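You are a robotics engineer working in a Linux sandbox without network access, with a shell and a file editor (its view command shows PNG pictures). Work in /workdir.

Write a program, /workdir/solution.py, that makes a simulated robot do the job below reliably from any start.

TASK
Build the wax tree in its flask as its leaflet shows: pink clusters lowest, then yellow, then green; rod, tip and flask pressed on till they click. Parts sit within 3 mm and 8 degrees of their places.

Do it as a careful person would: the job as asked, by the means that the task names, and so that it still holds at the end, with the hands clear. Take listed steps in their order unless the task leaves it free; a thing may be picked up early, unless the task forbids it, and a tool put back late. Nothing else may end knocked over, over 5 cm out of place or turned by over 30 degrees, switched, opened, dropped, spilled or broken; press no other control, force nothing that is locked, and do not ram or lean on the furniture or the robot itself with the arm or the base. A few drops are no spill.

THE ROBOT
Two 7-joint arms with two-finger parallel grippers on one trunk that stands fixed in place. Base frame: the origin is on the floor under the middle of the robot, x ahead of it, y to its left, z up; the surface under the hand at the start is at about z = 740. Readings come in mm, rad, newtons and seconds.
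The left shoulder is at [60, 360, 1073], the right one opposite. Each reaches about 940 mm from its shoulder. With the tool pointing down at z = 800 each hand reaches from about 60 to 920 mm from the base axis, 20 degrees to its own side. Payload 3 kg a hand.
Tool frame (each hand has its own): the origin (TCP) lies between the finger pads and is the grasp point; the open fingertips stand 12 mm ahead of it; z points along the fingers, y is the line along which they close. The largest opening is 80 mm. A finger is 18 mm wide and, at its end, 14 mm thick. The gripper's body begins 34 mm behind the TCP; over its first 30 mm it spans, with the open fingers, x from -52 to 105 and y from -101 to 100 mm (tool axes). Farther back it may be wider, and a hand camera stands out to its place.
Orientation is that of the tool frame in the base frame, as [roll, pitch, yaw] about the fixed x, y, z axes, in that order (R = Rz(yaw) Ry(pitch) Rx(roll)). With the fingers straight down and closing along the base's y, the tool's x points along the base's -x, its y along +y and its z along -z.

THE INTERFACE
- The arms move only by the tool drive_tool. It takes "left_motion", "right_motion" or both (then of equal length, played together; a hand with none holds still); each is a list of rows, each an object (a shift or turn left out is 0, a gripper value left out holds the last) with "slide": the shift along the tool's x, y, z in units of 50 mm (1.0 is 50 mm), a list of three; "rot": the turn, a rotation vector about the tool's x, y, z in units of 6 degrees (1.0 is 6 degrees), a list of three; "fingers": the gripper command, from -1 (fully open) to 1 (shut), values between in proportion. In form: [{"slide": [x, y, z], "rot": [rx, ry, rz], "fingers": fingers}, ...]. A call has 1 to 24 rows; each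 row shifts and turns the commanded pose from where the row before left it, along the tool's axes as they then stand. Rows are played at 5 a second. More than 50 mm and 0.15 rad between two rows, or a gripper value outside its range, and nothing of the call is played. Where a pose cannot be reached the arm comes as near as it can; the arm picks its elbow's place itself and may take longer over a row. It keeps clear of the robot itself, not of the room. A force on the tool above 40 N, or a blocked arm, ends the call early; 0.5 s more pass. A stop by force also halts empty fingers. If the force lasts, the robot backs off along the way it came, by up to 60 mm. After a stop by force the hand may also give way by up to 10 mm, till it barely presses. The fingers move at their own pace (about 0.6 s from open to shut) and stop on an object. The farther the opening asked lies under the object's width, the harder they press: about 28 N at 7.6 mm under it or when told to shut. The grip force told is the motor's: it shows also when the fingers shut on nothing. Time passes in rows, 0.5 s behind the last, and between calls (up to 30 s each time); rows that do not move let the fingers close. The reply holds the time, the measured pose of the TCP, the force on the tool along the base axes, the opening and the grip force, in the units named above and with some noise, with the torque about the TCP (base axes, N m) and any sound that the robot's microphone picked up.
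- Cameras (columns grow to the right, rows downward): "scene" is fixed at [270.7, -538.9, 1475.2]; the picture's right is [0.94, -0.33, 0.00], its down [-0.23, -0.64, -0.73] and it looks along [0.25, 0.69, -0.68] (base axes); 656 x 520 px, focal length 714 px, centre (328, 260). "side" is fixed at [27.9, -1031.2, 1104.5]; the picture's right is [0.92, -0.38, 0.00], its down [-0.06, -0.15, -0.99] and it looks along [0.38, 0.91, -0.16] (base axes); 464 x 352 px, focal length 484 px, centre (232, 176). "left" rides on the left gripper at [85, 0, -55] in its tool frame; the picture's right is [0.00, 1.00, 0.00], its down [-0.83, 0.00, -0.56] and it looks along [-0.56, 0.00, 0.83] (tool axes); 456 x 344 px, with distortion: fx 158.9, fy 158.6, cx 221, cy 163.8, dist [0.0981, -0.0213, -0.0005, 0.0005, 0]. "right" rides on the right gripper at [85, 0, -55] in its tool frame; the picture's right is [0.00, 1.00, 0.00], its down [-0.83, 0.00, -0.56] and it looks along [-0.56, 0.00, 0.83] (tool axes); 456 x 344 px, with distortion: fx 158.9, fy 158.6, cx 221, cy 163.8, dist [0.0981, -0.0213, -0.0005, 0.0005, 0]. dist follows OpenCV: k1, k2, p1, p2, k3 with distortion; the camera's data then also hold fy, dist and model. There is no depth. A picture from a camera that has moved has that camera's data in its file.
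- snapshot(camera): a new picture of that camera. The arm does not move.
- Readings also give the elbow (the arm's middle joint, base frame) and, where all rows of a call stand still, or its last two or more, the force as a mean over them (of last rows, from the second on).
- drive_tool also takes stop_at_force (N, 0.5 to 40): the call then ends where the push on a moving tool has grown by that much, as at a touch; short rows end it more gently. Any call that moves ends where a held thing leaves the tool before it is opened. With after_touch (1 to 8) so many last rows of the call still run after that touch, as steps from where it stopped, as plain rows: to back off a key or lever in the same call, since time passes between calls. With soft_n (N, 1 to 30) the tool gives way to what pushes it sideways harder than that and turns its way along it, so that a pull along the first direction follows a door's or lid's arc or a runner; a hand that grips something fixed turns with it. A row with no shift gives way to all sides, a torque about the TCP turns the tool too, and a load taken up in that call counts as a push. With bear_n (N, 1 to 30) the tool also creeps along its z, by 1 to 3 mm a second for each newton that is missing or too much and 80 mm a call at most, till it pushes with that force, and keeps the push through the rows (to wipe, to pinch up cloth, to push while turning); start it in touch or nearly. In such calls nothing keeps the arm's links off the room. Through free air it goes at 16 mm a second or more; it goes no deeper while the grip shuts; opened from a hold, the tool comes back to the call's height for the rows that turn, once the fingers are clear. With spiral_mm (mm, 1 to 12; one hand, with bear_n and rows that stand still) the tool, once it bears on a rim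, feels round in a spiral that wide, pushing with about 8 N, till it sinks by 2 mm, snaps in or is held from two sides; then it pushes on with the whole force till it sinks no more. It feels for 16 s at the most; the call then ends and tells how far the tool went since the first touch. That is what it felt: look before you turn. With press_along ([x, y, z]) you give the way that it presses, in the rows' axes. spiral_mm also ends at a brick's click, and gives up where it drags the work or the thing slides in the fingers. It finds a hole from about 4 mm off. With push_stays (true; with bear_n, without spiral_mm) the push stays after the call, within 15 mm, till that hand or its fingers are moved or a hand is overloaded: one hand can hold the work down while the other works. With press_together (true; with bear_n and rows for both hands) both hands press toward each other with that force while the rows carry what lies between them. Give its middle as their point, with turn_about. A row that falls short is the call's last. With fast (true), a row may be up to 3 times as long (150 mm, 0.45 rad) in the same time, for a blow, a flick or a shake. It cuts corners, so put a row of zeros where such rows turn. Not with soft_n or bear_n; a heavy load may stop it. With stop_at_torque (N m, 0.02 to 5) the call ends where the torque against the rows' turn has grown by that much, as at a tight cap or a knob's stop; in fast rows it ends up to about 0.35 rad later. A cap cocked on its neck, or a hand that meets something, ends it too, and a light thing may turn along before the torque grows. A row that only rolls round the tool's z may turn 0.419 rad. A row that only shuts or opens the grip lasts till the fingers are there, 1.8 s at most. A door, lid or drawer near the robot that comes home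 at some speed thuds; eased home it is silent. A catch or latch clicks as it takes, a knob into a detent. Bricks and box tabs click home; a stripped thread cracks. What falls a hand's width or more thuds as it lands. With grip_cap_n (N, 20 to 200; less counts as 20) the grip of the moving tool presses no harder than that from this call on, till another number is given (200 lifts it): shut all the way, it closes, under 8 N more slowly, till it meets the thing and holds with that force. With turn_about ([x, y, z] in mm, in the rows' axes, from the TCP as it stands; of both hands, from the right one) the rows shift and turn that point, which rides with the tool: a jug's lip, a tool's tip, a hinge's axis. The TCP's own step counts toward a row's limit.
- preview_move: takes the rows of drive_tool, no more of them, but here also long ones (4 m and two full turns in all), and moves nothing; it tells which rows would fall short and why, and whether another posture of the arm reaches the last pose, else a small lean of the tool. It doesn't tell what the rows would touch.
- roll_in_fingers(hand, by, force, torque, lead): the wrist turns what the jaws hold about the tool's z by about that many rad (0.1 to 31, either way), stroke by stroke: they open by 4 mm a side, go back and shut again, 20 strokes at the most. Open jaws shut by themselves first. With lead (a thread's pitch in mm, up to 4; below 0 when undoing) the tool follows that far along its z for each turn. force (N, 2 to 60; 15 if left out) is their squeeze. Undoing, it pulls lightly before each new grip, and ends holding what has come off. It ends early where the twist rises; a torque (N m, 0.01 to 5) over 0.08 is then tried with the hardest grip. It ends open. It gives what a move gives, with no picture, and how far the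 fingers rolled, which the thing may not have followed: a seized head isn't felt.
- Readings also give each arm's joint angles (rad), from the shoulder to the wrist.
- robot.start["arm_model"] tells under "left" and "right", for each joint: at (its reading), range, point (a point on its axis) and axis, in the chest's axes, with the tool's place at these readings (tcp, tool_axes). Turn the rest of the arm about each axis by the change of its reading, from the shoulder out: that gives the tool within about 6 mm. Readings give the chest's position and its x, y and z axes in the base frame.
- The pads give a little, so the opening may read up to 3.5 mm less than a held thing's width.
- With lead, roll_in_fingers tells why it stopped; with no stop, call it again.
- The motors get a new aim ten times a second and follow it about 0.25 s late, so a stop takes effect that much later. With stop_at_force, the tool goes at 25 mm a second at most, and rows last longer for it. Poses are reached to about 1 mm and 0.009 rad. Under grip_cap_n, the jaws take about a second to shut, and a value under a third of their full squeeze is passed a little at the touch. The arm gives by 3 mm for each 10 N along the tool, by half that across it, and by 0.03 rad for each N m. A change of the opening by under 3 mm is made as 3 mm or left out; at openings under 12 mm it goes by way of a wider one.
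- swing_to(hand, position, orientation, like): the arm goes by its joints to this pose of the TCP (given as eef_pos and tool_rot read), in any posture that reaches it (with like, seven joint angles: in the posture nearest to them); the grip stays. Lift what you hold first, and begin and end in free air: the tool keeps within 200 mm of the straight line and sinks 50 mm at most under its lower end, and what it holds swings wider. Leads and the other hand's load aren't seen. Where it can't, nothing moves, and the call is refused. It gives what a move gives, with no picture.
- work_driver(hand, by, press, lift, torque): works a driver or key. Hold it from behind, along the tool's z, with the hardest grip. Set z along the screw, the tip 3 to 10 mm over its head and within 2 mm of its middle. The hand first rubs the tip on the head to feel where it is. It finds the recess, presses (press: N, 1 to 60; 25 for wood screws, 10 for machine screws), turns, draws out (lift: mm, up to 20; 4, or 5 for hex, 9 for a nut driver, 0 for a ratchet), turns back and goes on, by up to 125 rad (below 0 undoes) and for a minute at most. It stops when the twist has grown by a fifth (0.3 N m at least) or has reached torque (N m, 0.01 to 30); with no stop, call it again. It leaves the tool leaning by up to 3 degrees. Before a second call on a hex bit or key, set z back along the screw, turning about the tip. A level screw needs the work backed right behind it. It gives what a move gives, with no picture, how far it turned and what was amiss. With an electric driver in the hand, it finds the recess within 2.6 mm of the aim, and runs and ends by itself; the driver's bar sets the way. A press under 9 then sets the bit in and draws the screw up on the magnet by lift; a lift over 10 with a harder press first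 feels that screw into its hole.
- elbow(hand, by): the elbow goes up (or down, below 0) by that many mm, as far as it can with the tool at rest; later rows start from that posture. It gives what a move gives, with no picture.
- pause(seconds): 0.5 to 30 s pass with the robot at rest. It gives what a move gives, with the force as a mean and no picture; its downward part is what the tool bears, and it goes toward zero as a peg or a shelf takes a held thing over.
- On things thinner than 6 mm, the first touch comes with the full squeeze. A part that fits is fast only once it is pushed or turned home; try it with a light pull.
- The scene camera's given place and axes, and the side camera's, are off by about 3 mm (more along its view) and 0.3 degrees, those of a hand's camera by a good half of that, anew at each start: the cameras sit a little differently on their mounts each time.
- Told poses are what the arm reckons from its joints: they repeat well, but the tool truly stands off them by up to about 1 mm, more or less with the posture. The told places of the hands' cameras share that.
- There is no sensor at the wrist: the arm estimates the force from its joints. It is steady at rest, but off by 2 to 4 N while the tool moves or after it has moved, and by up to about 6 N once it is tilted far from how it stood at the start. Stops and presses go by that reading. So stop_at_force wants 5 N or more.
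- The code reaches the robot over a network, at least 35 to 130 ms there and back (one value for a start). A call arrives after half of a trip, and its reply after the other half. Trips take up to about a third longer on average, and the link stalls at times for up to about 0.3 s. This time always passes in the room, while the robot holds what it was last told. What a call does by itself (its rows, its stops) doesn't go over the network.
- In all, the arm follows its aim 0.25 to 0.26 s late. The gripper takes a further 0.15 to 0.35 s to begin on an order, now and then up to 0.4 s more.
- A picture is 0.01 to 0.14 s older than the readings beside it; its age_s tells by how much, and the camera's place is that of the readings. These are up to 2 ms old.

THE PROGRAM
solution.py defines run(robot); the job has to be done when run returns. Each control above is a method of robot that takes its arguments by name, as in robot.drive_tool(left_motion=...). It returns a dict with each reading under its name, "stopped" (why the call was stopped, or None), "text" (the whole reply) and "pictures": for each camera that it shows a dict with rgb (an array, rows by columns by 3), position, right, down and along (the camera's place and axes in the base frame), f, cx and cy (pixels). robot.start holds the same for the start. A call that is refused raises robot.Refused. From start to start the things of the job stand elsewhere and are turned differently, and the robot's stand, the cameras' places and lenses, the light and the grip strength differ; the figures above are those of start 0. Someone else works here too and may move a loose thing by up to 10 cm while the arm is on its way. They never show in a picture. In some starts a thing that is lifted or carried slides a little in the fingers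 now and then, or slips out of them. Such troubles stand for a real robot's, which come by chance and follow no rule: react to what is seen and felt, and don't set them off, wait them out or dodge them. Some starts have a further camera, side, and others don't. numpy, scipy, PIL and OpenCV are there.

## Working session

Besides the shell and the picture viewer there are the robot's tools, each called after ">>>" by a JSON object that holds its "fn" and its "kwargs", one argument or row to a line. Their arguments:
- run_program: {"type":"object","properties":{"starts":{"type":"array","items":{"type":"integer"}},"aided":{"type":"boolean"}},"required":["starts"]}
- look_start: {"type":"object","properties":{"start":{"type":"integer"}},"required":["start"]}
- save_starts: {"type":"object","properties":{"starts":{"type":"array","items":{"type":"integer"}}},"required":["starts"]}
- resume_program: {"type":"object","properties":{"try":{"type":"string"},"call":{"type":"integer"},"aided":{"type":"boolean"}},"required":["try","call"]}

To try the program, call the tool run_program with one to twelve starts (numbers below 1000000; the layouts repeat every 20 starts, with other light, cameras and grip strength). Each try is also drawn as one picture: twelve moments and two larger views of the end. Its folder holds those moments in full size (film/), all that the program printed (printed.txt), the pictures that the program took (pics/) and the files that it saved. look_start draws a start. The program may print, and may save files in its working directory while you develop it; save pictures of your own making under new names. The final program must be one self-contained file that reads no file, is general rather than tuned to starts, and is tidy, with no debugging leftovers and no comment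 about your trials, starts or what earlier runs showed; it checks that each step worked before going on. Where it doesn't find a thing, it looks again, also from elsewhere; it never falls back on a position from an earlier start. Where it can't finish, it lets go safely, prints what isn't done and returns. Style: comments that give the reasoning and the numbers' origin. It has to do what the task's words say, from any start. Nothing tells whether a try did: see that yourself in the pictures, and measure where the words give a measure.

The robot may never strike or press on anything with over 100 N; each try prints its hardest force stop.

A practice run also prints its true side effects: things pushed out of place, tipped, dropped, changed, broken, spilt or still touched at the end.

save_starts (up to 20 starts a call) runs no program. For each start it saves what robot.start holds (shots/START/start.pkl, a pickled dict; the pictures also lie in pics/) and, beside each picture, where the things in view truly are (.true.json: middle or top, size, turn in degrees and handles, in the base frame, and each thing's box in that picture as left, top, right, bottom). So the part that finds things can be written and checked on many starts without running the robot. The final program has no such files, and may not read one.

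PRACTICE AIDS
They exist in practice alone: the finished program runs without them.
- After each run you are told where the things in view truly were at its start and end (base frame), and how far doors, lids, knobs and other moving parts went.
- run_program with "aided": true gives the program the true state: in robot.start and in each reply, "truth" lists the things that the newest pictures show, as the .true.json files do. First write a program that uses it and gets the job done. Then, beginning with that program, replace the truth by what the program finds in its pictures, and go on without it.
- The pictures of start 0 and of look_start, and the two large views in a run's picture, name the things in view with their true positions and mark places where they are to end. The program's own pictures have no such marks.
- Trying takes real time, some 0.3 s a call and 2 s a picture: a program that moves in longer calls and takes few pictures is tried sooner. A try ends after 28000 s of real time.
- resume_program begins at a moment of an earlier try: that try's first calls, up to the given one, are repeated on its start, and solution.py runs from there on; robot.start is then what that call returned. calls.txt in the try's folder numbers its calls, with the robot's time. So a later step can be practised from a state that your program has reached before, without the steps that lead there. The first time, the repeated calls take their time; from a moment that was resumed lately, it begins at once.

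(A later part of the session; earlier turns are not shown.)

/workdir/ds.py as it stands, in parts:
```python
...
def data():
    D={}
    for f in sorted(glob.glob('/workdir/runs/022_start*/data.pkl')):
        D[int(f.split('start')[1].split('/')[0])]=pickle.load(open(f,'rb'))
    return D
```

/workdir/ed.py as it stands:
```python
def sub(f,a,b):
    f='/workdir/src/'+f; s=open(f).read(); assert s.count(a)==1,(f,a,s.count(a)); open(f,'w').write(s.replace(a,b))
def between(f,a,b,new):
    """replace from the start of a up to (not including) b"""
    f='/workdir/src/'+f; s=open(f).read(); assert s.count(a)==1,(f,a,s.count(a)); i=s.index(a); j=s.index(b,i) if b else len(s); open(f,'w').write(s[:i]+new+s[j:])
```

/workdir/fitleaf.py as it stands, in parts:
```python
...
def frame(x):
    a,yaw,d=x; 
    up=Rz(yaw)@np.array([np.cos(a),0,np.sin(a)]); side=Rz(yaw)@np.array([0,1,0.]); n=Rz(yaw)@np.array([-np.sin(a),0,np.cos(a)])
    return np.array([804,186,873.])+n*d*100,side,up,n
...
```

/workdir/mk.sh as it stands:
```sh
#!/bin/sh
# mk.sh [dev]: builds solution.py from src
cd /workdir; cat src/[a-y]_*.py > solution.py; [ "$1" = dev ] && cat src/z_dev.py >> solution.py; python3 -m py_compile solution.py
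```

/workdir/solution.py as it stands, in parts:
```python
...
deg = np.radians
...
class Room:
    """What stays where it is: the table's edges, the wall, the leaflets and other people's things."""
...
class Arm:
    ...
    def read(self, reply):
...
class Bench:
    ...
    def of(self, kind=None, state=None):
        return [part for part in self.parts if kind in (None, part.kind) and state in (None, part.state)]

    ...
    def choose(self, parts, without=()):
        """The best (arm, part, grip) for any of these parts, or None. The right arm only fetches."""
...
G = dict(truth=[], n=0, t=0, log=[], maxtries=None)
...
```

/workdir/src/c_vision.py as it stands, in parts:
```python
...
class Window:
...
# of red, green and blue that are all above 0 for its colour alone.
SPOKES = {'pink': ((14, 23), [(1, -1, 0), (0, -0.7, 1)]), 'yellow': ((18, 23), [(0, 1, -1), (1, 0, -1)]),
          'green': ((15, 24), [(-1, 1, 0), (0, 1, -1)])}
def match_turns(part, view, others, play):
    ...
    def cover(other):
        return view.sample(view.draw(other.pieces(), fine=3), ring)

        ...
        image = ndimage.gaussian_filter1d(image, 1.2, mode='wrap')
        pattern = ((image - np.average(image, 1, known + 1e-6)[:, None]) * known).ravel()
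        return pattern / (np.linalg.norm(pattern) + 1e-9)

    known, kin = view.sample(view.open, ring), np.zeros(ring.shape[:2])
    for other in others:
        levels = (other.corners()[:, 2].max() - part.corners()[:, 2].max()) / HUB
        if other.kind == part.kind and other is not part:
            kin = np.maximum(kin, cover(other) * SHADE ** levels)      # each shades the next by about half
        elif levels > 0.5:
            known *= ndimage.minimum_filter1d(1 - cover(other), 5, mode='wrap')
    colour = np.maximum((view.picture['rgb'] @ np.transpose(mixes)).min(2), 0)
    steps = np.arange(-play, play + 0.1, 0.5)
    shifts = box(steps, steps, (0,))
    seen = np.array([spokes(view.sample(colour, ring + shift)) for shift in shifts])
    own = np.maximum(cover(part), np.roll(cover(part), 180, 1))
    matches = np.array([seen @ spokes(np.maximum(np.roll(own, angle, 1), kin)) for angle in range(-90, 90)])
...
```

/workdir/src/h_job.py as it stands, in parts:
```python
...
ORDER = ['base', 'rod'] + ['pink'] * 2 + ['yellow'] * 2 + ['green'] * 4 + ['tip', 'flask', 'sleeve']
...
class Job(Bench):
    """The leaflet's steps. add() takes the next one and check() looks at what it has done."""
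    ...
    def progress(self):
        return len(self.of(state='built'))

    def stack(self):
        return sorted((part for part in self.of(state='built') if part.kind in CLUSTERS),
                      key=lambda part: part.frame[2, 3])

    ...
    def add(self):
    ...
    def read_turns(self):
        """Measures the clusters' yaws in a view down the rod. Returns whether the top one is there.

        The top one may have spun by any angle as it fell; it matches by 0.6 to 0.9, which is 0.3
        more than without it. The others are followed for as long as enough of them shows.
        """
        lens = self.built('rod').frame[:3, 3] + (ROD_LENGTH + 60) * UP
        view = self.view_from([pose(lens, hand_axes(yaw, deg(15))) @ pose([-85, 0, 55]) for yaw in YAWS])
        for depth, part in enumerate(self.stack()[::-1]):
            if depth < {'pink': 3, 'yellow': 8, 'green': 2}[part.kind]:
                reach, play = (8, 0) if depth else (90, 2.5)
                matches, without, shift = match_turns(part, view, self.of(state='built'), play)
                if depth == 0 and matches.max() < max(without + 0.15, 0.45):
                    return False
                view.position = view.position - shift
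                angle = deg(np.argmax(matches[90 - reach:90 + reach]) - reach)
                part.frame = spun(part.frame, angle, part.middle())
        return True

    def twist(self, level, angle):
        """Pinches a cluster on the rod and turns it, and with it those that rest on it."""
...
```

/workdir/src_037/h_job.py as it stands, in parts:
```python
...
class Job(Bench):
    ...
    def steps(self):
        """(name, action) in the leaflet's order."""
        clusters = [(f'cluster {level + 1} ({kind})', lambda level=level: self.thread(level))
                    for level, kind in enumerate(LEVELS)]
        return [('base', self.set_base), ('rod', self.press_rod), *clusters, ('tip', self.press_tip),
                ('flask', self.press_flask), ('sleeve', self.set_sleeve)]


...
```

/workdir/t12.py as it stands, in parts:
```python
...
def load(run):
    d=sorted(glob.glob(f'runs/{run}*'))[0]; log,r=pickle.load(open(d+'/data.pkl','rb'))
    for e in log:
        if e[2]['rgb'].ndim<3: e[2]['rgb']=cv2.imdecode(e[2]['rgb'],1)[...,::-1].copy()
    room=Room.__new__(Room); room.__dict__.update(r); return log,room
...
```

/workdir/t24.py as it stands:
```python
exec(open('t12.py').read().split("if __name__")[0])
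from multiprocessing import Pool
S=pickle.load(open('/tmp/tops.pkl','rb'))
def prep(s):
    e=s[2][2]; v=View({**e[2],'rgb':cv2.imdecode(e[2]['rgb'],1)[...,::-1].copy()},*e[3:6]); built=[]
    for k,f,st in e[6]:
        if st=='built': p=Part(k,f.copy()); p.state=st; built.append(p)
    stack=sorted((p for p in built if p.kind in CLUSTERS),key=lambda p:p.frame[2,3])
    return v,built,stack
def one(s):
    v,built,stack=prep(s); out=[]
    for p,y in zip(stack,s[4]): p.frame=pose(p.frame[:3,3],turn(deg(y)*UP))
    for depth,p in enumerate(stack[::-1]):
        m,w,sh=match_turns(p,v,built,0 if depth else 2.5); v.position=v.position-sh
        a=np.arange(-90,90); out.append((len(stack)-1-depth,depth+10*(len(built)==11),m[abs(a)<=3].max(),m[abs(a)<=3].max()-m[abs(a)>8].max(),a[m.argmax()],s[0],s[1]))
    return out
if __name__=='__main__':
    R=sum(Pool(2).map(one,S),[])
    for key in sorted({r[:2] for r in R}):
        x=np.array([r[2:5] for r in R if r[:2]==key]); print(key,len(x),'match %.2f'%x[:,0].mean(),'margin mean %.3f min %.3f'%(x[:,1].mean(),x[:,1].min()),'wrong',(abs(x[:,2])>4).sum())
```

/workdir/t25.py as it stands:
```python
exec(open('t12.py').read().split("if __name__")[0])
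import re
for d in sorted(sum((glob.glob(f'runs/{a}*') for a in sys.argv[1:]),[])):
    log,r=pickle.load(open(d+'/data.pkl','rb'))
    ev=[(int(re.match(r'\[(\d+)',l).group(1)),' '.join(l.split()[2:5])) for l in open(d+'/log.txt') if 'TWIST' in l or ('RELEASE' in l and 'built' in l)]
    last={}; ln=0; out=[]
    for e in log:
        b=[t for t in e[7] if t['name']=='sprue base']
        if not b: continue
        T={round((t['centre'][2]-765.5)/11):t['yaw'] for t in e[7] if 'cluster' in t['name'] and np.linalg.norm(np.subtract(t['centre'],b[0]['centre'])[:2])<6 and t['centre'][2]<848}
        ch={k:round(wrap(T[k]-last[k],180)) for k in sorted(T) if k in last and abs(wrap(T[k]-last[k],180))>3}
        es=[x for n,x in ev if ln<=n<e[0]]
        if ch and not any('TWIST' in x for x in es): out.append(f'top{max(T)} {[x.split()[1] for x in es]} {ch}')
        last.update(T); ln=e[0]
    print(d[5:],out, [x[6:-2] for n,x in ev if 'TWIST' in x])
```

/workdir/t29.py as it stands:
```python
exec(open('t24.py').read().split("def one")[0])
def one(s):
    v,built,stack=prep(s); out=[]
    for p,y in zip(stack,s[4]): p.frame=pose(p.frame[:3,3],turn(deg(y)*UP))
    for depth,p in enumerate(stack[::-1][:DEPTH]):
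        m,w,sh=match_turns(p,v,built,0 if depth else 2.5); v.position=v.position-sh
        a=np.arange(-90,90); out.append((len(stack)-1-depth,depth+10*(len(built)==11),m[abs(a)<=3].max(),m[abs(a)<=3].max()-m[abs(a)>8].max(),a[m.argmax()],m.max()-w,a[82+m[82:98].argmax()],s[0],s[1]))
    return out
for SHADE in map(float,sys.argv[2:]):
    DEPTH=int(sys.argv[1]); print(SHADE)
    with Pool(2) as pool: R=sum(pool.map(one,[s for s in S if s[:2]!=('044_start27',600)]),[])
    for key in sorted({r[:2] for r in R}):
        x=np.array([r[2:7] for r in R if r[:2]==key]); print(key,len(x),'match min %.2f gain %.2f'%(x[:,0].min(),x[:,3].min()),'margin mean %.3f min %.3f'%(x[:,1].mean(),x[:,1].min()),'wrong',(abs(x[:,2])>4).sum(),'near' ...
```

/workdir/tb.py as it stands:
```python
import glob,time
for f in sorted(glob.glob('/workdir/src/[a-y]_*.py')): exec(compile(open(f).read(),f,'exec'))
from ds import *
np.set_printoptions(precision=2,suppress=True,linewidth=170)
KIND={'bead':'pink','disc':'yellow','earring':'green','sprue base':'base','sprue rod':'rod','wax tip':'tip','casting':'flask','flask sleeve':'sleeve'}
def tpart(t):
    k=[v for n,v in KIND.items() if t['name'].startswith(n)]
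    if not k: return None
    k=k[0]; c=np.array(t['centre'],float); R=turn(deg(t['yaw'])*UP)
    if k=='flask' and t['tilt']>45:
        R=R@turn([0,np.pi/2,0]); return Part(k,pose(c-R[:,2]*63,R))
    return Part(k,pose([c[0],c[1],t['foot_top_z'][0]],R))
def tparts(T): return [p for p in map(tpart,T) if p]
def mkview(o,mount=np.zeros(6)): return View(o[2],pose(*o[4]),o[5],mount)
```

```bash
cd /workdir && sed -i "s/'pink': ((14, 23), \[(1, -1, 0), (0, -0.7, 1)\])/'pink': ((18, 23), [(1, -1, 0), (0, -0.7, 1)])/" src/c_vision.py && python3 t29.py 8 1.6
```

```text
1.6
(0, 0) 21 match min 0.91 gain 0.91 margin mean 0.223 min 0.192 wrong 0 near 1.0 []
(0, 1) 26 match min 0.44 gain 0.13 margin mean 0.096 min 0.038 wrong 0 near 1.0 []
(0, 2) 29 match min 0.40 gain 0.08 margin mean 0.029 min -0.023 wrong 3 near 2.0 []
(0, 3) 29 match min -0.06 gain 0.17 margin mean -0.001 min -0.081 wrong 10 near 3.0 []
(0, 4) 25 match min 0.24 gain 0.05 margin mean 0.020 min -0.023 wrong 7 near 6.0 []
(0, 5) 28 match min -0.27 gain 0.17 margin mean -0.002 min -0.151 wrong 17 near 8.0 []
(0, 6) 29 match min -0.22 gain 0.03 margin mean 0.018 min -0.096 wrong 8 near 7.0 []
(0, 7) 23 match min -0.77 gain 0.18 margin mean -0.069 min -0.390 wrong 16 near 8.0 []
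(0, 17) 30 match min -0.58 gain 0.00 margin mean -0.028 min -0.373 wrong 20 near 8.0 []
(1, 0) 26 match min 0.65 gain 0.56 margin mean 0.319 min 0.260 wrong 0 near 1.0 []
(1, 1) 29 match min 0.61 gain 0.76 margin mean 0.379 min 0.134 wrong 0 near 1.0 []
(1, 2) 29 match min 0.26 gain -0.04 margin mean 0.149 min -0.041 wrong 1 near 3.0 []
(1, 3) 25 match min 0.39 gain 0.55 margin mean 0.176 min -0.006 wrong 1 near 3.0 []
(1, 4) 28 match min 0.15 gain -0.21 margin mean 0.044 min -0.234 wrong 13 near 6.0 []
(1, 5) 29 match min 0.13 gain -0.05 margin mean 0.139 min -0.175 wrong 5 near 7.0 []
(1, 6) 23 match min -0.15 gain -0.15 margin mean -0.124 min -0.863 wrong 16 near 8.0 []
(1, 16) 30 match min -0.21 gain -0.13 margin mean -0.132 min -0.611 wrong 19 near 8.0 []
(2, 0) 29 match min 0.89 gain 0.89 margin mean 0.279 min 0.173 wrong 0 near 1.0 []
(2, 1) 29 match min 0.84 gain 0.19 margin mean 0.065 min 0.045 wrong 0 near 1.0 [0.074, 0.067]
(2, 2) 25 match min 0.67 gain 0.08 margin mean 0.016 min 0.001 wrong 0 near 2.0 []
(2, 3) 28 match min 0.65 gain 0.22 margin mean 0.018 min -0.007 wrong 2 near 1.0 []
(2, 4) 29 match min 0.63 gain 0.00 margin mean 0.013 min -0.011 wrong 2 near 1.0 []
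(2, 5) 23 match min 0.64 gain 0.19 margin mean 0.007 min -0.010 wrong 7 near 1.0 []
(2, 15) 30 match min 0.57 gain 0.09 margin mean 0.004 min -0.069 wrong 14 near 2.0 []
(3, 0) 29 match min 0.82 gain 0.40 margin mean 0.190 min 0.119 wrong 0 near 1.0 []
(3, 1) 25 match min 0.68 gain 0.50 margin mean 0.158 min 0.076 wrong 0 near 1.0 []
(3, 2) 28 match min 0.66 gain 0.21 margin mean 0.105 min 0.037 wrong 0 near 1.0 []
(3, 3) 29 match min 0.65 gain 0.31 margin mean 0.037 min 0.001 wrong 0 near 1.0 []
(3, 4) 23 match min 0.54 gain 0.04 margin mean 0.064 min -0.204 wrong 4 near 5.0 []
(3, 14) 30 match min 0.54 gain -0.04 margin mean 0.054 min -0.165 wrong 6 near 2.0 []
(4, 0) 25 match min 0.79 gain 0.79 margin mean 0.188 min 0.138 wrong 0 near 1.0 []
(4, 1) 28 match min 0.71 gain 0.13 margin mean 0.033 min 0.018 wrong 0 near 1.0 []
(4, 2) 29 match min 0.73 gain 0.00 margin mean -0.000 min -0.004 wrong 15 near 4.0 []
(4, 3) 23 match min 0.67 gain 0.00 margin mean -0.001 min -0.004 wrong 21 near 7.0 []
(4, 13) 30 match min 0.54 gain 0.00 margin mean -0.001 min -0.004 wrong 23 near 8.0 []
(5, 0) 28 match min 0.69 gain 0.39 margin mean 0.150 min 0.116 wrong 0 near 0.0 []
(5, 1) 29 match min 0.75 gain 0.08 margin mean 0.023 min 0.006 wrong 0 near 1.0 [0.029]
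(5, 2) 23 match min 0.71 gain 0.00 margin mean -0.002 min -0.008 wrong 17 near 4.0 []
(5, 12) 30 match min 0.58 gain 0.00 margin mean -0.003 min -0.013 wrong 24 near 5.0 []
(6, 0) 29 match min 0.76 gain 0.45 margin mean 0.169 min 0.122 wrong 0 near 1.0 []
(6, 1) 23 match min 0.76 gain 0.09 margin mean 0.027 min 0.014 wrong 0 near 1.0 []
(6, 11) 30 match min 0.65 gain 0.10 margin mean 0.031 min 0.009 wrong 0 near 1.0 []
(7, 0) 23 match min 0.80 gain 0.43 margin mean 0.171 min 0.144 wrong 0 near 1.0 []
(7, 10) 30 match min 0.78 gain 0.39 margin mean 0.164 min 0.121 wrong 0 near 2.0 []
```

```bash
cd /workdir && python3 - <<'E'
from ed import *
sub('c_vision.py',"cover(other) * SHADE ** levels)      # each shades the next by about half","cover(other) * 1.6 ** levels)     # each lies in the shade of the next")
between('h_job.py',"        The top one may have spun by any angle","        lens =","""        The top one may have spun by any angle as it fell, and so may the one that it fell on. The
        top one matches by 0.65 to 0.9, which is 0.4 or more better than its not being there. Deeper
        down only the yellow ones show well enough to be followed, and those by small steps.
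        \"\"\"
""")
between('h_job.py',"            if depth < {'pink': 3","                matches, without","""            if depth < (4 if part.kind == 'yellow' else 2):
                reach, play = 90 if depth < 2 else 8, 0 if depth else 2.5
""")
sub('h_job.py',"max(without + 0.15, 0.45)","max(without + 0.2, 0.45)")
E
cat > e4.py <<'E'

_check = Job.check
def check(self):
    _check(self); n = self.progress()
    if 5 <= n <= 11 and n not in G.setdefault('did', set()):
        G['did'].add(n); st = self.stack(); keep = [p.frame.copy() for p in st]
        a = deg({'pink': 31, 'yellow': 23.4, 'green': 18.2}[st[-2].kind]) * (-1) ** n
        print('upset', len(st) - 2); self.twist(len(st) - 2, a)
        if n != 8: self.twist(len(st) - 1, -a)
        for p, f in zip(st, keep): p.frame = f
        _check(self)
Job.check = check
E
./mk.sh dev; cat e4.py >> solution.py
cat > t8.py <<'E'
exec(open('tb.py').read())
from multiprocessing import Pool
class R: pass
def rooms():
    RM={}
    for d in glob.glob('runs/04[45]_*'): RM[int(d.split('start')[1])%20]=pickle.load(open(d+'/data.pkl','rb'))[1]
    return RM
import os
if not os.path.exists('rooms2.pkl'): pickle.dump(rooms(),open('rooms2.pkl','wb'))
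RM=pickle.load(open('rooms2.pkl','rb')); L=pickle.load(open('layouts.pkl','rb'))
def mkjob(n):
    r=R(); r.start=pickle.load(open(f'shots/{n}/start.pkl','rb')); J=Job(r); J.room=Room.__new__(Room); J.room.__dict__.update(RM[n]); J.left.wall=J.room.wall; J.parts=tparts(L[n]); return J
def one(n):
    t0=time.time(); J=mkjob(n); out=''; base=J.of('base')[0]; J.parts.remove(base)
    for k in ORDER[1:]:
        b=J.choose(J.of(k))
        if b is None: out+=' %s:NONE'%k; J.parts.remove(J.of(k)[0]); continue
        if b[2].cost>4: out+=' %s:%s%.0f/w%.0f'%(k,'R'*(b[0].side=='right'),b[2].cost,b[2].width)
        J.parts.remove(b[1])
    return '%d %s %.0fs'%(n,out,time.time()-t0)
if __name__=='__main__': print('\n'.join(Pool(2).map(one,range(20))))
E
python3 t8.py
```

```text
0  green:23/w47 flask:35/w60 0s
1  flask:R35/w60 1s
2  flask:35/w60 0s
3  pink:24/w46 flask:35/w60 0s
4  yellow:6/w17 yellow:22/w45 flask:35/w60 0s
5  flask:13/w60 sleeve:23/w5 0s
6  green:28/w47 flask:48/w60 1s
7  yellow:6/w17 tip:NONE flask:13/w60 1s
8  pink:26/w46 green:28/w47 flask:9/w60 0s
9  tip:NONE flask:35/w60 1s
10  green:26/w47 tip:23/w17 flask:35/w60 0s
11  pink:23/w46 pink:24/w46 yellow:34/w17 green:28/w47 flask:35/w60 1s
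12  flask:35/w60 0s
13  pink:34/w17 yellow:23/w45 green:23/w47 flask:35/w60 1s
14  flask:39/w60 0s
15  flask:35/w60 0s
16  green:27/w47 flask:39/w60 1s
17  pink:23/w46 tip:26/w17 flask:35/w60 0s
18  pink:24/w46 pink:31/w17 green:23/w47 flask:35/w60 0s
19  flask:40/w60 0s
```

>>> {"fn": "run_program", "kwargs": {
  "starts": [208,211],
  "aided": true
}}

```text
start 208: the program ran to its end; ended at 2359 s after 1605 calls; force stops 0; side effects: none; picture: runs/046_start208/film.png
truly, at the start (base frame, mm): sprue base middle [511.0, -74.0, 748.0], turned -82.0 degrees; bead cluster middle [290.0, 242.0, 746.0], turned 103.0 degrees; bead cluster middle [563.0, 142.0, 746.0], turned 57.0 degrees; disc cluster middle [457.0, 246.0, 746.0], turned -36.0 degrees; disc cluster middle [544.0, 401.0, 746.0], turned -165.0 degrees; earring cluster middle [627.0, 35.0, 746.0], turned -153.0 degrees; earring cluster middle [650.0, 132.0, 746.0], turned 9.0 degrees; earring cluster middle [382.0, 222.0, 746.0], turned -128.0 degrees; earring cluster middle [576.0, 311.0, 746.0], turned -64.0 degrees; flask sleeve middle [461.0, 165.0, 757.0], turned 3.0 degrees; sprue rod middle [555.0, 20.0, 805.0], turned -90.0 degrees; wax tip middle [583.0, -113.0, 747.0], turned 41.0 degrees; casting flask middle [336.0, -111.0, 770.0], turned -162.0 degrees; hatch panel middle [540.0, -263.0, 786.0], turned 180.0 degrees; barrel panel middle [540.0, -305.0, 786.0], turned 0.0 degrees; barrel panel middle [540.0, -343.0, 786.0], turned 0.0 degrees
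truly, at the end (base frame, mm): sprue base middle [330.0, 69.0, 748.0], turned -80.0 degrees; bead cluster middle [330.0, 69.0, 776.0], turned -120.0 degrees; bead cluster middle [330.0, 69.0, 766.0], turned -30.0 degrees; disc cluster middle [330.0, 69.0, 798.0], turned 60.0 degrees; earring cluster middle [330.0, 70.0, 832.0], turned 149.0 degrees; earring cluster middle [330.0, 69.0, 843.0], turned -121.0 degrees; earring cluster middle [331.0, 69.0, 821.0], turned 47.0 degrees; flask sleeve middle [331.0, 69.0, 877.0], turned 1.0 degrees; sprue rod middle [330.0, 69.0, 802.0], turned -89.0 degrees; wax tip middle [330.0, 69.0, 857.0], turned 41.0 degrees; casting flask middle [330.0, 69.0, 809.0], turned 14.0 degrees; bearing bush middle [308.0, -425.0, 748.0], turned -90.0 degrees; contact ring middle [365.0, -454.0, 746.0], turned -90.0 degrees; shaft spacer middle [375.0, -398.0, 751.0], turned -90.0 degrees; barrel cage middle [490.0, -480.0, 816.0], turned -90.0 degrees; end plate middle [408.0, -280.0, 753.0], turned -90.0 degrees
upset 1
upset 2
upset 3
upset 4
upset 5
upset 6
upset 6
Step 12 (flask): the left hand stays 5 mm short of its aim.
Step 12 (flask): the left hand stays 8 mm short of its aim.
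The tree stands in its flask.
yaws [0, 0, 1, 0, -2, -13, -1, -1] tilts [0, 0, 0, 0, 0, 0, 0, 0]
rod z746 t0 d0 tip z849 t0 d0 flask z746 t180 d0 sleeve z860 t0 d1
[1605 2359s] cpu 28

start 211: the program ran to its end; ended at 2499 s after 1672 calls; force stops 0; side effects: none; picture: runs/046_start211/film.png
truly, at the start (base frame, mm): sprue base middle [531.0, 119.0, 748.0], turned -96.0 degrees; bead cluster middle [384.0, 354.0, 746.0], turned 180.0 degrees; bead cluster middle [329.0, 227.0, 746.0], turned -106.0 degrees; disc cluster middle [448.0, 121.0, 746.0], turned 143.0 degrees; disc cluster middle [653.0, 9.0, 746.0], turned -169.0 degrees; earring cluster middle [480.0, -1.0, 746.0], turned 68.0 degrees; earring cluster middle [342.0, 149.0, 746.0], turned -75.0 degrees; earring cluster middle [306.0, 317.0, 746.0], turned 144.0 degrees; earring cluster middle [418.0, 247.0, 746.0], turned 52.0 degrees; flask sleeve middle [636.0, -136.0, 757.0], turned -105.0 degrees; sprue rod middle [555.0, 20.0, 805.0], turned -90.0 degrees; wax tip middle [554.0, 205.0, 747.0], turned -162.0 degrees; casting flask middle [638.0, 179.0, 770.0], turned 65.0 degrees; hatch panel middle [540.0, -263.0, 786.0], turned 180.0 degrees; barrel panel middle [540.0, -305.0, 786.0], turned 0.0 degrees; barrel panel middle [540.0, -343.0, 786.0], turned 0.0 degrees
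truly, at the end (base frame, mm): sprue base middle [330.0, -87.0, 748.0], turned -110.0 degrees; bead cluster middle [330.0, -87.0, 766.0], turned 136.0 degrees; disc cluster middle [330.0, -87.0, 787.0], turned -47.0 degrees; disc cluster middle [330.0, -87.0, 798.0], turned 41.0 degrees; earring cluster middle [330.0, -87.0, 832.0], turned -47.0 degrees; earring cluster middle [330.0, -87.0, 821.0], turned 48.0 degrees; earring cluster middle [330.0, -87.0, 843.0], turned -136.0 degrees; earring cluster middle [330.0, -87.0, 810.0], turned -50.0 degrees; flask sleeve middle [329.0, -87.0, 877.0], turned -107.0 degrees; sprue rod middle [330.0, -87.0, 802.0], turned -90.0 degrees; wax tip middle [330.0, -87.0, 857.0], turned -162.0 degrees; casting flask middle [330.0, -87.0, 809.0], turned -166.0 degrees; end plate middle [408.0, -280.0, 753.0], turned -90.0 degrees; hatch panel middle [540.0, -263.0, 786.0], turned 180.0 degrees; barrel panel middle [540.0, -305.0, 786.0], turned 0.0 degrees; barrel panel middle [540.0, -343.0, 786.0], turned 0.0 degrees
upset 1
upset 2
upset 3
upset 4
upset 5
upset 6
upset 6
Step 12 (flask): stopped in row 9 (left hand): the force on the tool changed by as much as was asked; the commanded pose now lies 
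The tree stands in its flask.
yaws [0, -3, -3, -5, -6, 2, -3, -2] tilts [0, 0, 0, 0, 0, 0, 0, 0]
rod z746 t0 d0 tip z849 t0 d0 flask z746 t0 d0 sleeve z860 t0 d1
[1672 2499s] cpu 27
```

```bash
cd /workdir && for s in 208 211; do grep "TURNS\|TWIST\|upset\|no room" runs/046_start$s/log.txt | sed 's/ match.*//; s/\. */ /g; s/  */ /g; s/^\[\([0-9]*\) [0-9]*s\]/\1/; s/TURNS True//' | awk '{printf "%s%s", $0, (/err/ ? "\n" : " ; ")}'; echo; done; python3 t25.py 046 | cut -c1-200
```

```text
140  [0 ] err [-1 ]
208  [0 1 ] err [-0 -0 ]
249  [ 0 1 -0 ] err [-0 -0 -1 ]
upset 1 ; 249 TWIST 1 -31 0 ; 260 TWIST 2 31 0 ; 292  [ 0 -29 -0 ] err [ 1 1 -1 ]
292 TWIST 1 29 0 ; 327  [ 0 1 29 ] err [1 1 0 ]
327 TWIST 2 -29 0 ; 361  [ 0 -2 0 ] err [ 2 -0 -1 ]
405  [ 0 -2 -2 4 ] err [ 2 -0 -1 0 ]
405 TWIST 3 -6 0 ; 434  [ 0 -2 -1 -1 ] err [ 2 -0 0 1 ]
upset 2 ; 434 TWIST 2 23 0 ; 446 TWIST 3 -23 0 ; 478  [ 0 -2 22 -1 ] err [ 2 -1 0 -0 ]
478 TWIST 2 -23 0 ; 516  [ 0 -2 -1 -25 ] err [ 2 -1 -0 0 ]
516 TWIST 3 24 0 ; 545  [ 0 -2 -1 -1 ] err [ 1 -1 -0 -0 ]
587  [ 0 -2 -1 -1 -1 ] err [ 1 -1 -0 -0 -0 ]
upset 3 ; 587 TWIST 3 -23 0 ; 598 TWIST 4 23 0 ; 629  [ 0 -2 0 -23 -1 ] err [ 1 -2 -0 -0 -1 ]
629 TWIST 3 22 0 ; 660  [ 0 -2 1 -1 22 ] err [-0 -2 -0 0 0 ]
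660 TWIST 4 -23 0 ; 693  [ 0 -2 0 -1 -0 ] err [-0 -2 -1 0 -0 ]
734  [ 0 -2 1 -1 1 0 ] err [-0 -2 -0 0 1 0 ]
upset 4 ; 734 TWIST 4 18 0 ; 768  [ 0 -2 1 -1 18 18 ] err [-0 -2 -0 -1 -0 0 ]
768 TWIST 4 -18 0 ; 800  [ 0 -2 1 0 -0 0 ] err [-0 -2 -0 0 -0 0 ]
843  [ 0 -2 1 -1 -0 -1 -2 ] err [-0 -2 -0 -1 -0 -1 -0 ]
upset 5 ; 843 TWIST 5 -18 0 ; 854 TWIST 6 18 0 ; 885  [ 0 -2 1 -1 -0 -17 -2 ] err [-0 -2 -0 -1 2 0 -0 ]
885 TWIST 5 16 0 ; 914  [ 0 -2 1 -1 -0 -0 15 ] err [-0 -2 -0 -1 2 1 0 ]
914 TWIST 6 -15 0 ; 946  [ 0 -2 1 -1 -0 -0 -1 ] err [-0 -2 -0 -1 2 1 -0 ]
1015  [ 0 -2 1 -1 -0 -0 -0 -1 ] err [-0 -2 -0 -1 2 1 1 -1 ]
upset 6 ; 1015 TWIST 6 18 0 ; 1027 TWIST 7 -18 0 ; 1058  [ 0 -2 1 -1 -0 -0 16 0 ] err [-0 -2 -0 -1 2 -0 -0 0 ]
1058 TWIST 6 -16 0 ; 1088  [ 0 -2 1 -1 -0 -0 -0 -16 ] err [-0 -2 -0 0 2 12 -0 0 ]
1088 TWIST 7 15 0 ; 1117  [ 0 -2 1 -1 -0 -0 13 -0 ] err [-0 -2 -0 -1 2 12 -0 1 ]
1117 TWIST 6 -13 0 ; 1146  [ 0 -2 1 -1 -0 -0 -0 -12 ] err [-0 -2 -0 -1 2 14 -0 1 ]
1146 TWIST 7 12 0 ; 1175  [ 0 -2 1 -1 -0 -0 -0 -0 ] err [-0 -2 -0 -1 2 14 -0 1 ]
1220  [ 0 -2 1 -1 -0 -0 -0 -0 ] err [-0 -2 -0 -1 2 14 -0 1 ]
upset 6 ; 1220 TWIST 6 -18 0 ; 1233 TWIST 7 18 0 ; 1266  [ 0 -2 1 -1 -0 -0 1 -0 ] err [-0 -2 -0 -1 2 14 19 -0 ]
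1323  [ 0 -2 1 -1 -0 -0 -18 -0 ] err [-0 -2 -0 -1 2 14 -0 -0 ]
1323 TWIST 6 18 0 ; 1352  [ 0 -2 1 -1 -0 -0 1 19 ] err [-0 -2 -0 -1 2 13 1 1 ]
1352 TWIST 7 -19 0 ; 1384  [ 0 -2 1 -1 -0 -0 -4 1 ] err [-0 -2 -0 -1 2 13 1 1 ]
1384 TWIST 6 4 0 ; 1414  [ 0 -2 1 -1 -0 -0 -1 -21 ] err [-0 -2 -0 -1 2 13 -0 1 ]
1414 TWIST 7 21 0 ; 1447  [ 0 -2 1 -1 -0 -0 -0 -1 ] err [-0 -2 -0 -1 2 13 1 0 ]
1504  [ 0 -2 1 -1 -0 -0 -0 -1 ] err [-0 -2 -0 -1 2 13 1 0 ]

167  [0 ] err [-0 ]
235  [ 0 -6 ] err [-0 -0 ]
235 TWIST 1 6 0 ; 264  [0 0 ] err [-0 -0 ]
308  [ 0 0 -0 ] err [-0 -0 -0 ]
upset 1 ; 308 TWIST 1 -31 0 ; 322 TWIST 2 31 0 ; 353  [ 0 -28 -0 ] err [-0 1 -0 ]
353 TWIST 1 28 0 ; 383  [ 0 0 28 ] err [-2 1 -0 ]
383 TWIST 2 -28 0 ; 415  [ 0 -2 -1 ] err [-1 0 -1 ]
478  [ 0 -2 -1 -1 ] err [-1 0 -0 -0 ]
upset 2 ; 478 TWIST 2 23 0 ; 490 TWIST 3 -23 0 ; 522  [ 0 -2 22 -1 ] err [-1 0 0 -0 ]
522 TWIST 2 -23 0 ; 559  [ 0 -2 -1 -23 ] err [-1 0 -0 1 ]
559 TWIST 3 22 0 ; 590  [ 0 -2 0 -1 ] err [-1 -1 -0 0 ]
633  [ 0 -2 0 -1 -2 ] err [-1 -1 -0 0 0 ]
upset 3 ; 633 TWIST 3 -23 0 ; 644 TWIST 4 23 0 ; 675  [ 0 -2 1 -23 -2 ] err [-2 -1 -0 1 0 ]
675 TWIST 3 23 0 ; 707  [ 0 -2 1 -0 21 ] err [-2 -2 -0 -0 -0 ]
707 TWIST 4 -21 0 ; 742  [ 0 -2 0 -1 -0 ] err [-1 -1 -0 1 -0 ]
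783  [ 0 -2 0 -2 5 0 ] err [-1 -1 -0 -0 -0 0 ]
783 TWIST 4 -6 0 ; 814  [ 0 -2 0 -2 -1 -5 ] err [-1 -1 -0 1 -0 -0 ]
814 TWIST 5 4 0 ; 843  [ 0 -2 0 -2 -1 -1 ] err [-1 -1 -0 -0 -0 -0 ]
upset 4 ; 843 TWIST 4 18 0 ; 872  [ 0 -2 0 -2 18 18 ] err [-2 -1 -0 -0 -0 -0 ]
872 TWIST 4 -19 0 ; 907  [ 0 -2 0 -2 -1 -1 ] err [-1 -1 -0 -0 -0 -0 ]
948  [ 0 -2 0 -2 -1 -2 -2 ] err [-1 -1 -0 -0 1 -0 -0 ]
upset 5 ; 948 TWIST 5 -18 0 ; 959 TWIST 6 18 0 ; 991  [ 0 -2 0 -2 -1 -19 -2 ] err [-1 -1 -0 1 2 -0 -0 ]
991 TWIST 5 18 0 ; 1021  [ 0 -2 0 -2 -1 -1 16 ] err [-1 -1 -0 -0 2 1 -0 ]
1021 TWIST 6 -17 0 ; 1050  [ 0 -2 0 -2 -1 15 4 ] err [-1 -1 -0 -0 2 19 -0 ]
1050 TWIST 5 -16 0 ; 1079  [ 0 -2 0 -3 -1 -20 -11 ] err [-1 0 1 -0 4 -0 1 ]
1079 TWIST 5 19 0 ; 1110  [ 0 -2 0 -3 -1 -1 7 ] err [-1 0 1 -0 4 -0 -0 ]
1110 TWIST 6 -8 0 ; 1140  [ 0 -2 0 -3 -1 -1 -1 ] err [-1 0 1 -0 4 -0 -0 ]
1207  [ 0 -2 0 -3 -1 -1 -1 2 ] err [-1 0 1 -0 4 -0 -0 -0 ]
1207 TWIST 7 -3 0 ; 1236  [ 0 -2 0 -3 -1 -1 -1 -0 ] err [-1 0 1 -0 4 -0 -0 -0 ]
upset 6 ; 1236 TWIST 6 18 0 ; 1250 TWIST 7 -18 0 ; 1279  [ 0 -2 0 -3 -1 -1 15 -2 ] err [-1 0 2 1 5 -2 -1 -0 ]
1279 TWIST 6 -16 0 ; 1308  [ 0 -2 0 -3 -1 -1 -1 -18 ] err [-0 0 2 1 5 -1 -1 -0 ]
1308 TWIST 7 17 0 ; 1337  [ 0 -2 0 -3 -1 -1 2 -1 ] err [-0 0 2 1 5 -1 -0 1 ]
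1378  [ 0 -2 0 -3 -1 -1 2 -1 ] err [-1 0 2 1 5 -1 -0 1 ]
upset 6 ; 1378 TWIST 6 -18 0 ; 1392 TWIST 7 18 0 ; 1421  [ 0 -2 0 -3 -1 -1 -13 -1 ] err [-1 0 2 1 5 -2 1 -0 ]
1421 TWIST 6 12 0 ; 1450  [ 0 -2 0 -3 -1 -1 -2 10 ] err [-1 0 2 1 5 -4 -0 -0 ]
1450 TWIST 7 -11 0 ; 1480  [ 0 -2 0 -3 -1 -1 -2 -0 ] err [-1 0 2 1 5 -4 -0 1 ]
1551  [ 0 -2 0 -3 -1 -1 -2 -0 ] err [-1 0 2 1 5 -4 -0 1 ]

046_start208 [] ['1 -31', '2 31', '1 29', '2 -29', '3 -6', '2 23', '3 -23', '2 -23', '3 24', '3 -23', '4 23', '3 22', '4 -23', '4 18', '4 -18', '5 -18', '6 18', '5 16', '6 -15', '6 18', '7 -18', '6 -1
046_start211 ['top4 [] {4: 5}'] ['1 6', '1 -31', '2 31', '1 28', '2 -28', '2 23', '3 -23', '2 -23', '3 22', '3 -23', '4 23', '3 23', '4 -21', '4 -6', '5 4', '4 18', '4 -19', '5 -18', '6 18', '5 18', '
```

```bash
cd /workdir && grep -B7 -A1 "^Step 12" runs/046_start208/log.txt | cut -c1-170; grep -B9 -A6 "^Step 12" runs/046_start211/log.txt | cut -c1-170
```

```text
[1220 1833s] TURNS True [ 0. -2.  1. -1. -0. -0. -0. -0.] err [-0. -2. -0. -1.  2. 14. -0.  1.] match 0.83 far 0.66 without 0.34 shift [ 0.  -0.5]
upset 6
[1220 1833s] TWIST 6 -18.0
[1233 1852s] TWIST 7 18.0
[1260 1888s]   meas tip built xyz ov 0.95 d [-0.   0.2  0.8] rot [0. 0. 0.] err 0.4 -0.2 0.8 yaw 0.0 tilt 0
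[1266 1896s] TURNS True [ 0. -2.  1. -1. -0. -0.  1. -0.] err [-0. -2. -0. -1.  2. 14. 19. -0.] match 0.80 far 0.64 without 0.24 shift [0. 0.]
[1266 1896s] PICK left flask [ 335.8 -111.7  770. ] cost 9 w 60.0 z [0.68, 0.2, -0.71]
Step 12 (flask): the left hand stays 5 mm short of its aim.
[1306 1944s] SURVEY 13 missing [] left 530.0 ceil 876.0 893.0
--
[1384 2054s] TWIST 6 4.0
[1408 2085s]   meas tip built xyz ov 0.95 d [ 0.1 -0.1  0.7] rot [0. 0. 0.] err 0.5 -0.2 0.7 yaw 0.0 tilt 0
[1414 2093s] TURNS True [  0.  -2.   1.  -1.  -0.  -0.  -1. -21.] err [-0. -2. -0. -1.  2. 13. -0.  1.] match 0.79 far 0.59 without 0.28 shift [0.5 0. ]
[1414 2093s] TWIST 7 21.0
[1441 2128s]   meas tip built xyz ov 0.95 d [-0.2 -0.   0.7] rot [0. 0. 0.] err 0.3 -0.3 0.7 yaw 0.0 tilt 0
[1447 2136s] TURNS True [ 0. -2.  1. -1. -0. -0. -0. -1.] err [-0. -2. -0. -1.  2. 13.  1.  0.] match 0.80 far 0.64 without 0.30 shift [0.5 0.5]
[1447 2136s] PICK left flask [ 335.8 -112.7  770. ] cost 9 w 60.0 z [0.68, 0.2, -0.71]
Step 12 (flask): the left hand stays 8 mm short of its aim.
[1487 2185s] SURVEY 13 missing [] left 530.0 ceil 876.0 893.0
[1450 2173s] TWIST 7 -11.0
[1474 2204s]   meas tip built xyz ov 0.96 d [-0.1  0.1  1.1] rot [0. 0. 0.] err 0.3 0.1 1.1 yaw 0.0 tilt 0
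[1480 2212s] TURNS True [ 0. -2.  0. -3. -1. -1. -2. -0.] err [-1.  0.  2.  1.  5. -4. -0.  1.] match 0.82 far 0.68 without 0.35 shift [0.  0.5]
[1480 2212s] PICK left flask [640.6 177.4 770. ] cost 35 w 60.0 z [0.12, 0.21, -0.97]
[1484 2219s]   meas flask loose xyw ov 0.99 d [-1.6  1.   0. ] rot [-0.  -0.   0.3] err 1.2 -0.8 0.0 yaw 0.0 tilt 90
[1489 2226s]   meas flask loose xyw ov 0.99 d [-0.1 -0.5  0. ] rot [ 0.   0.  -0.1] err 1.1 -1.2 0.0 yaw 0.0 tilt 90
[1492 2231s]   holds 59.6 39.1
[1497 2240s]   INHAND flask [ 0.4 -0.2  0.6] tilt 90 59.6 39.3
[1498 2247s] STOP drive_tool row 9 (left hand): changed by as much as was asked [552.8, 210.7, 788.2] [0.6, 0.3, 1.7] 
Step 12 (flask): stopped in row 9 (left hand): the force on the tool changed by as much as was asked; the commanded pose now lies on the row's line, as far along as the t
[1502 2250s]   INHAND flask [-2.2  0.5 12.6] tilt 90 59.2 37.3
[1504 2258s] STOP drive_tool row 3 (left hand): changed by as much as was asked [552.0, 211.1, 788.2] [1.9, 2.1, -3.2] 
[1504 2258s] RELEASE flask loose tcp [552.  211.1 788.2] grip 59.2 38.3
[1534 2294s] SURVEY 13 missing [] left 530.0 ceil 876.0 893.0
[1545 2314s]   meas tip built xyz ov 0.96 d [-0.1 -0.1  1. ] rot [0. 0. 0.] err 0.2 -0.0 1.0 yaw 0.0 tilt 0
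[1551 2322s] TURNS True [ 0. -2.  0. -3. -1. -1. -2. -0.] err [-1.  0.  2.  1.  5. -4. -0.  1.] match 0.79 far 0.66 without 0.39 shift [ 1.  -0.5]
```

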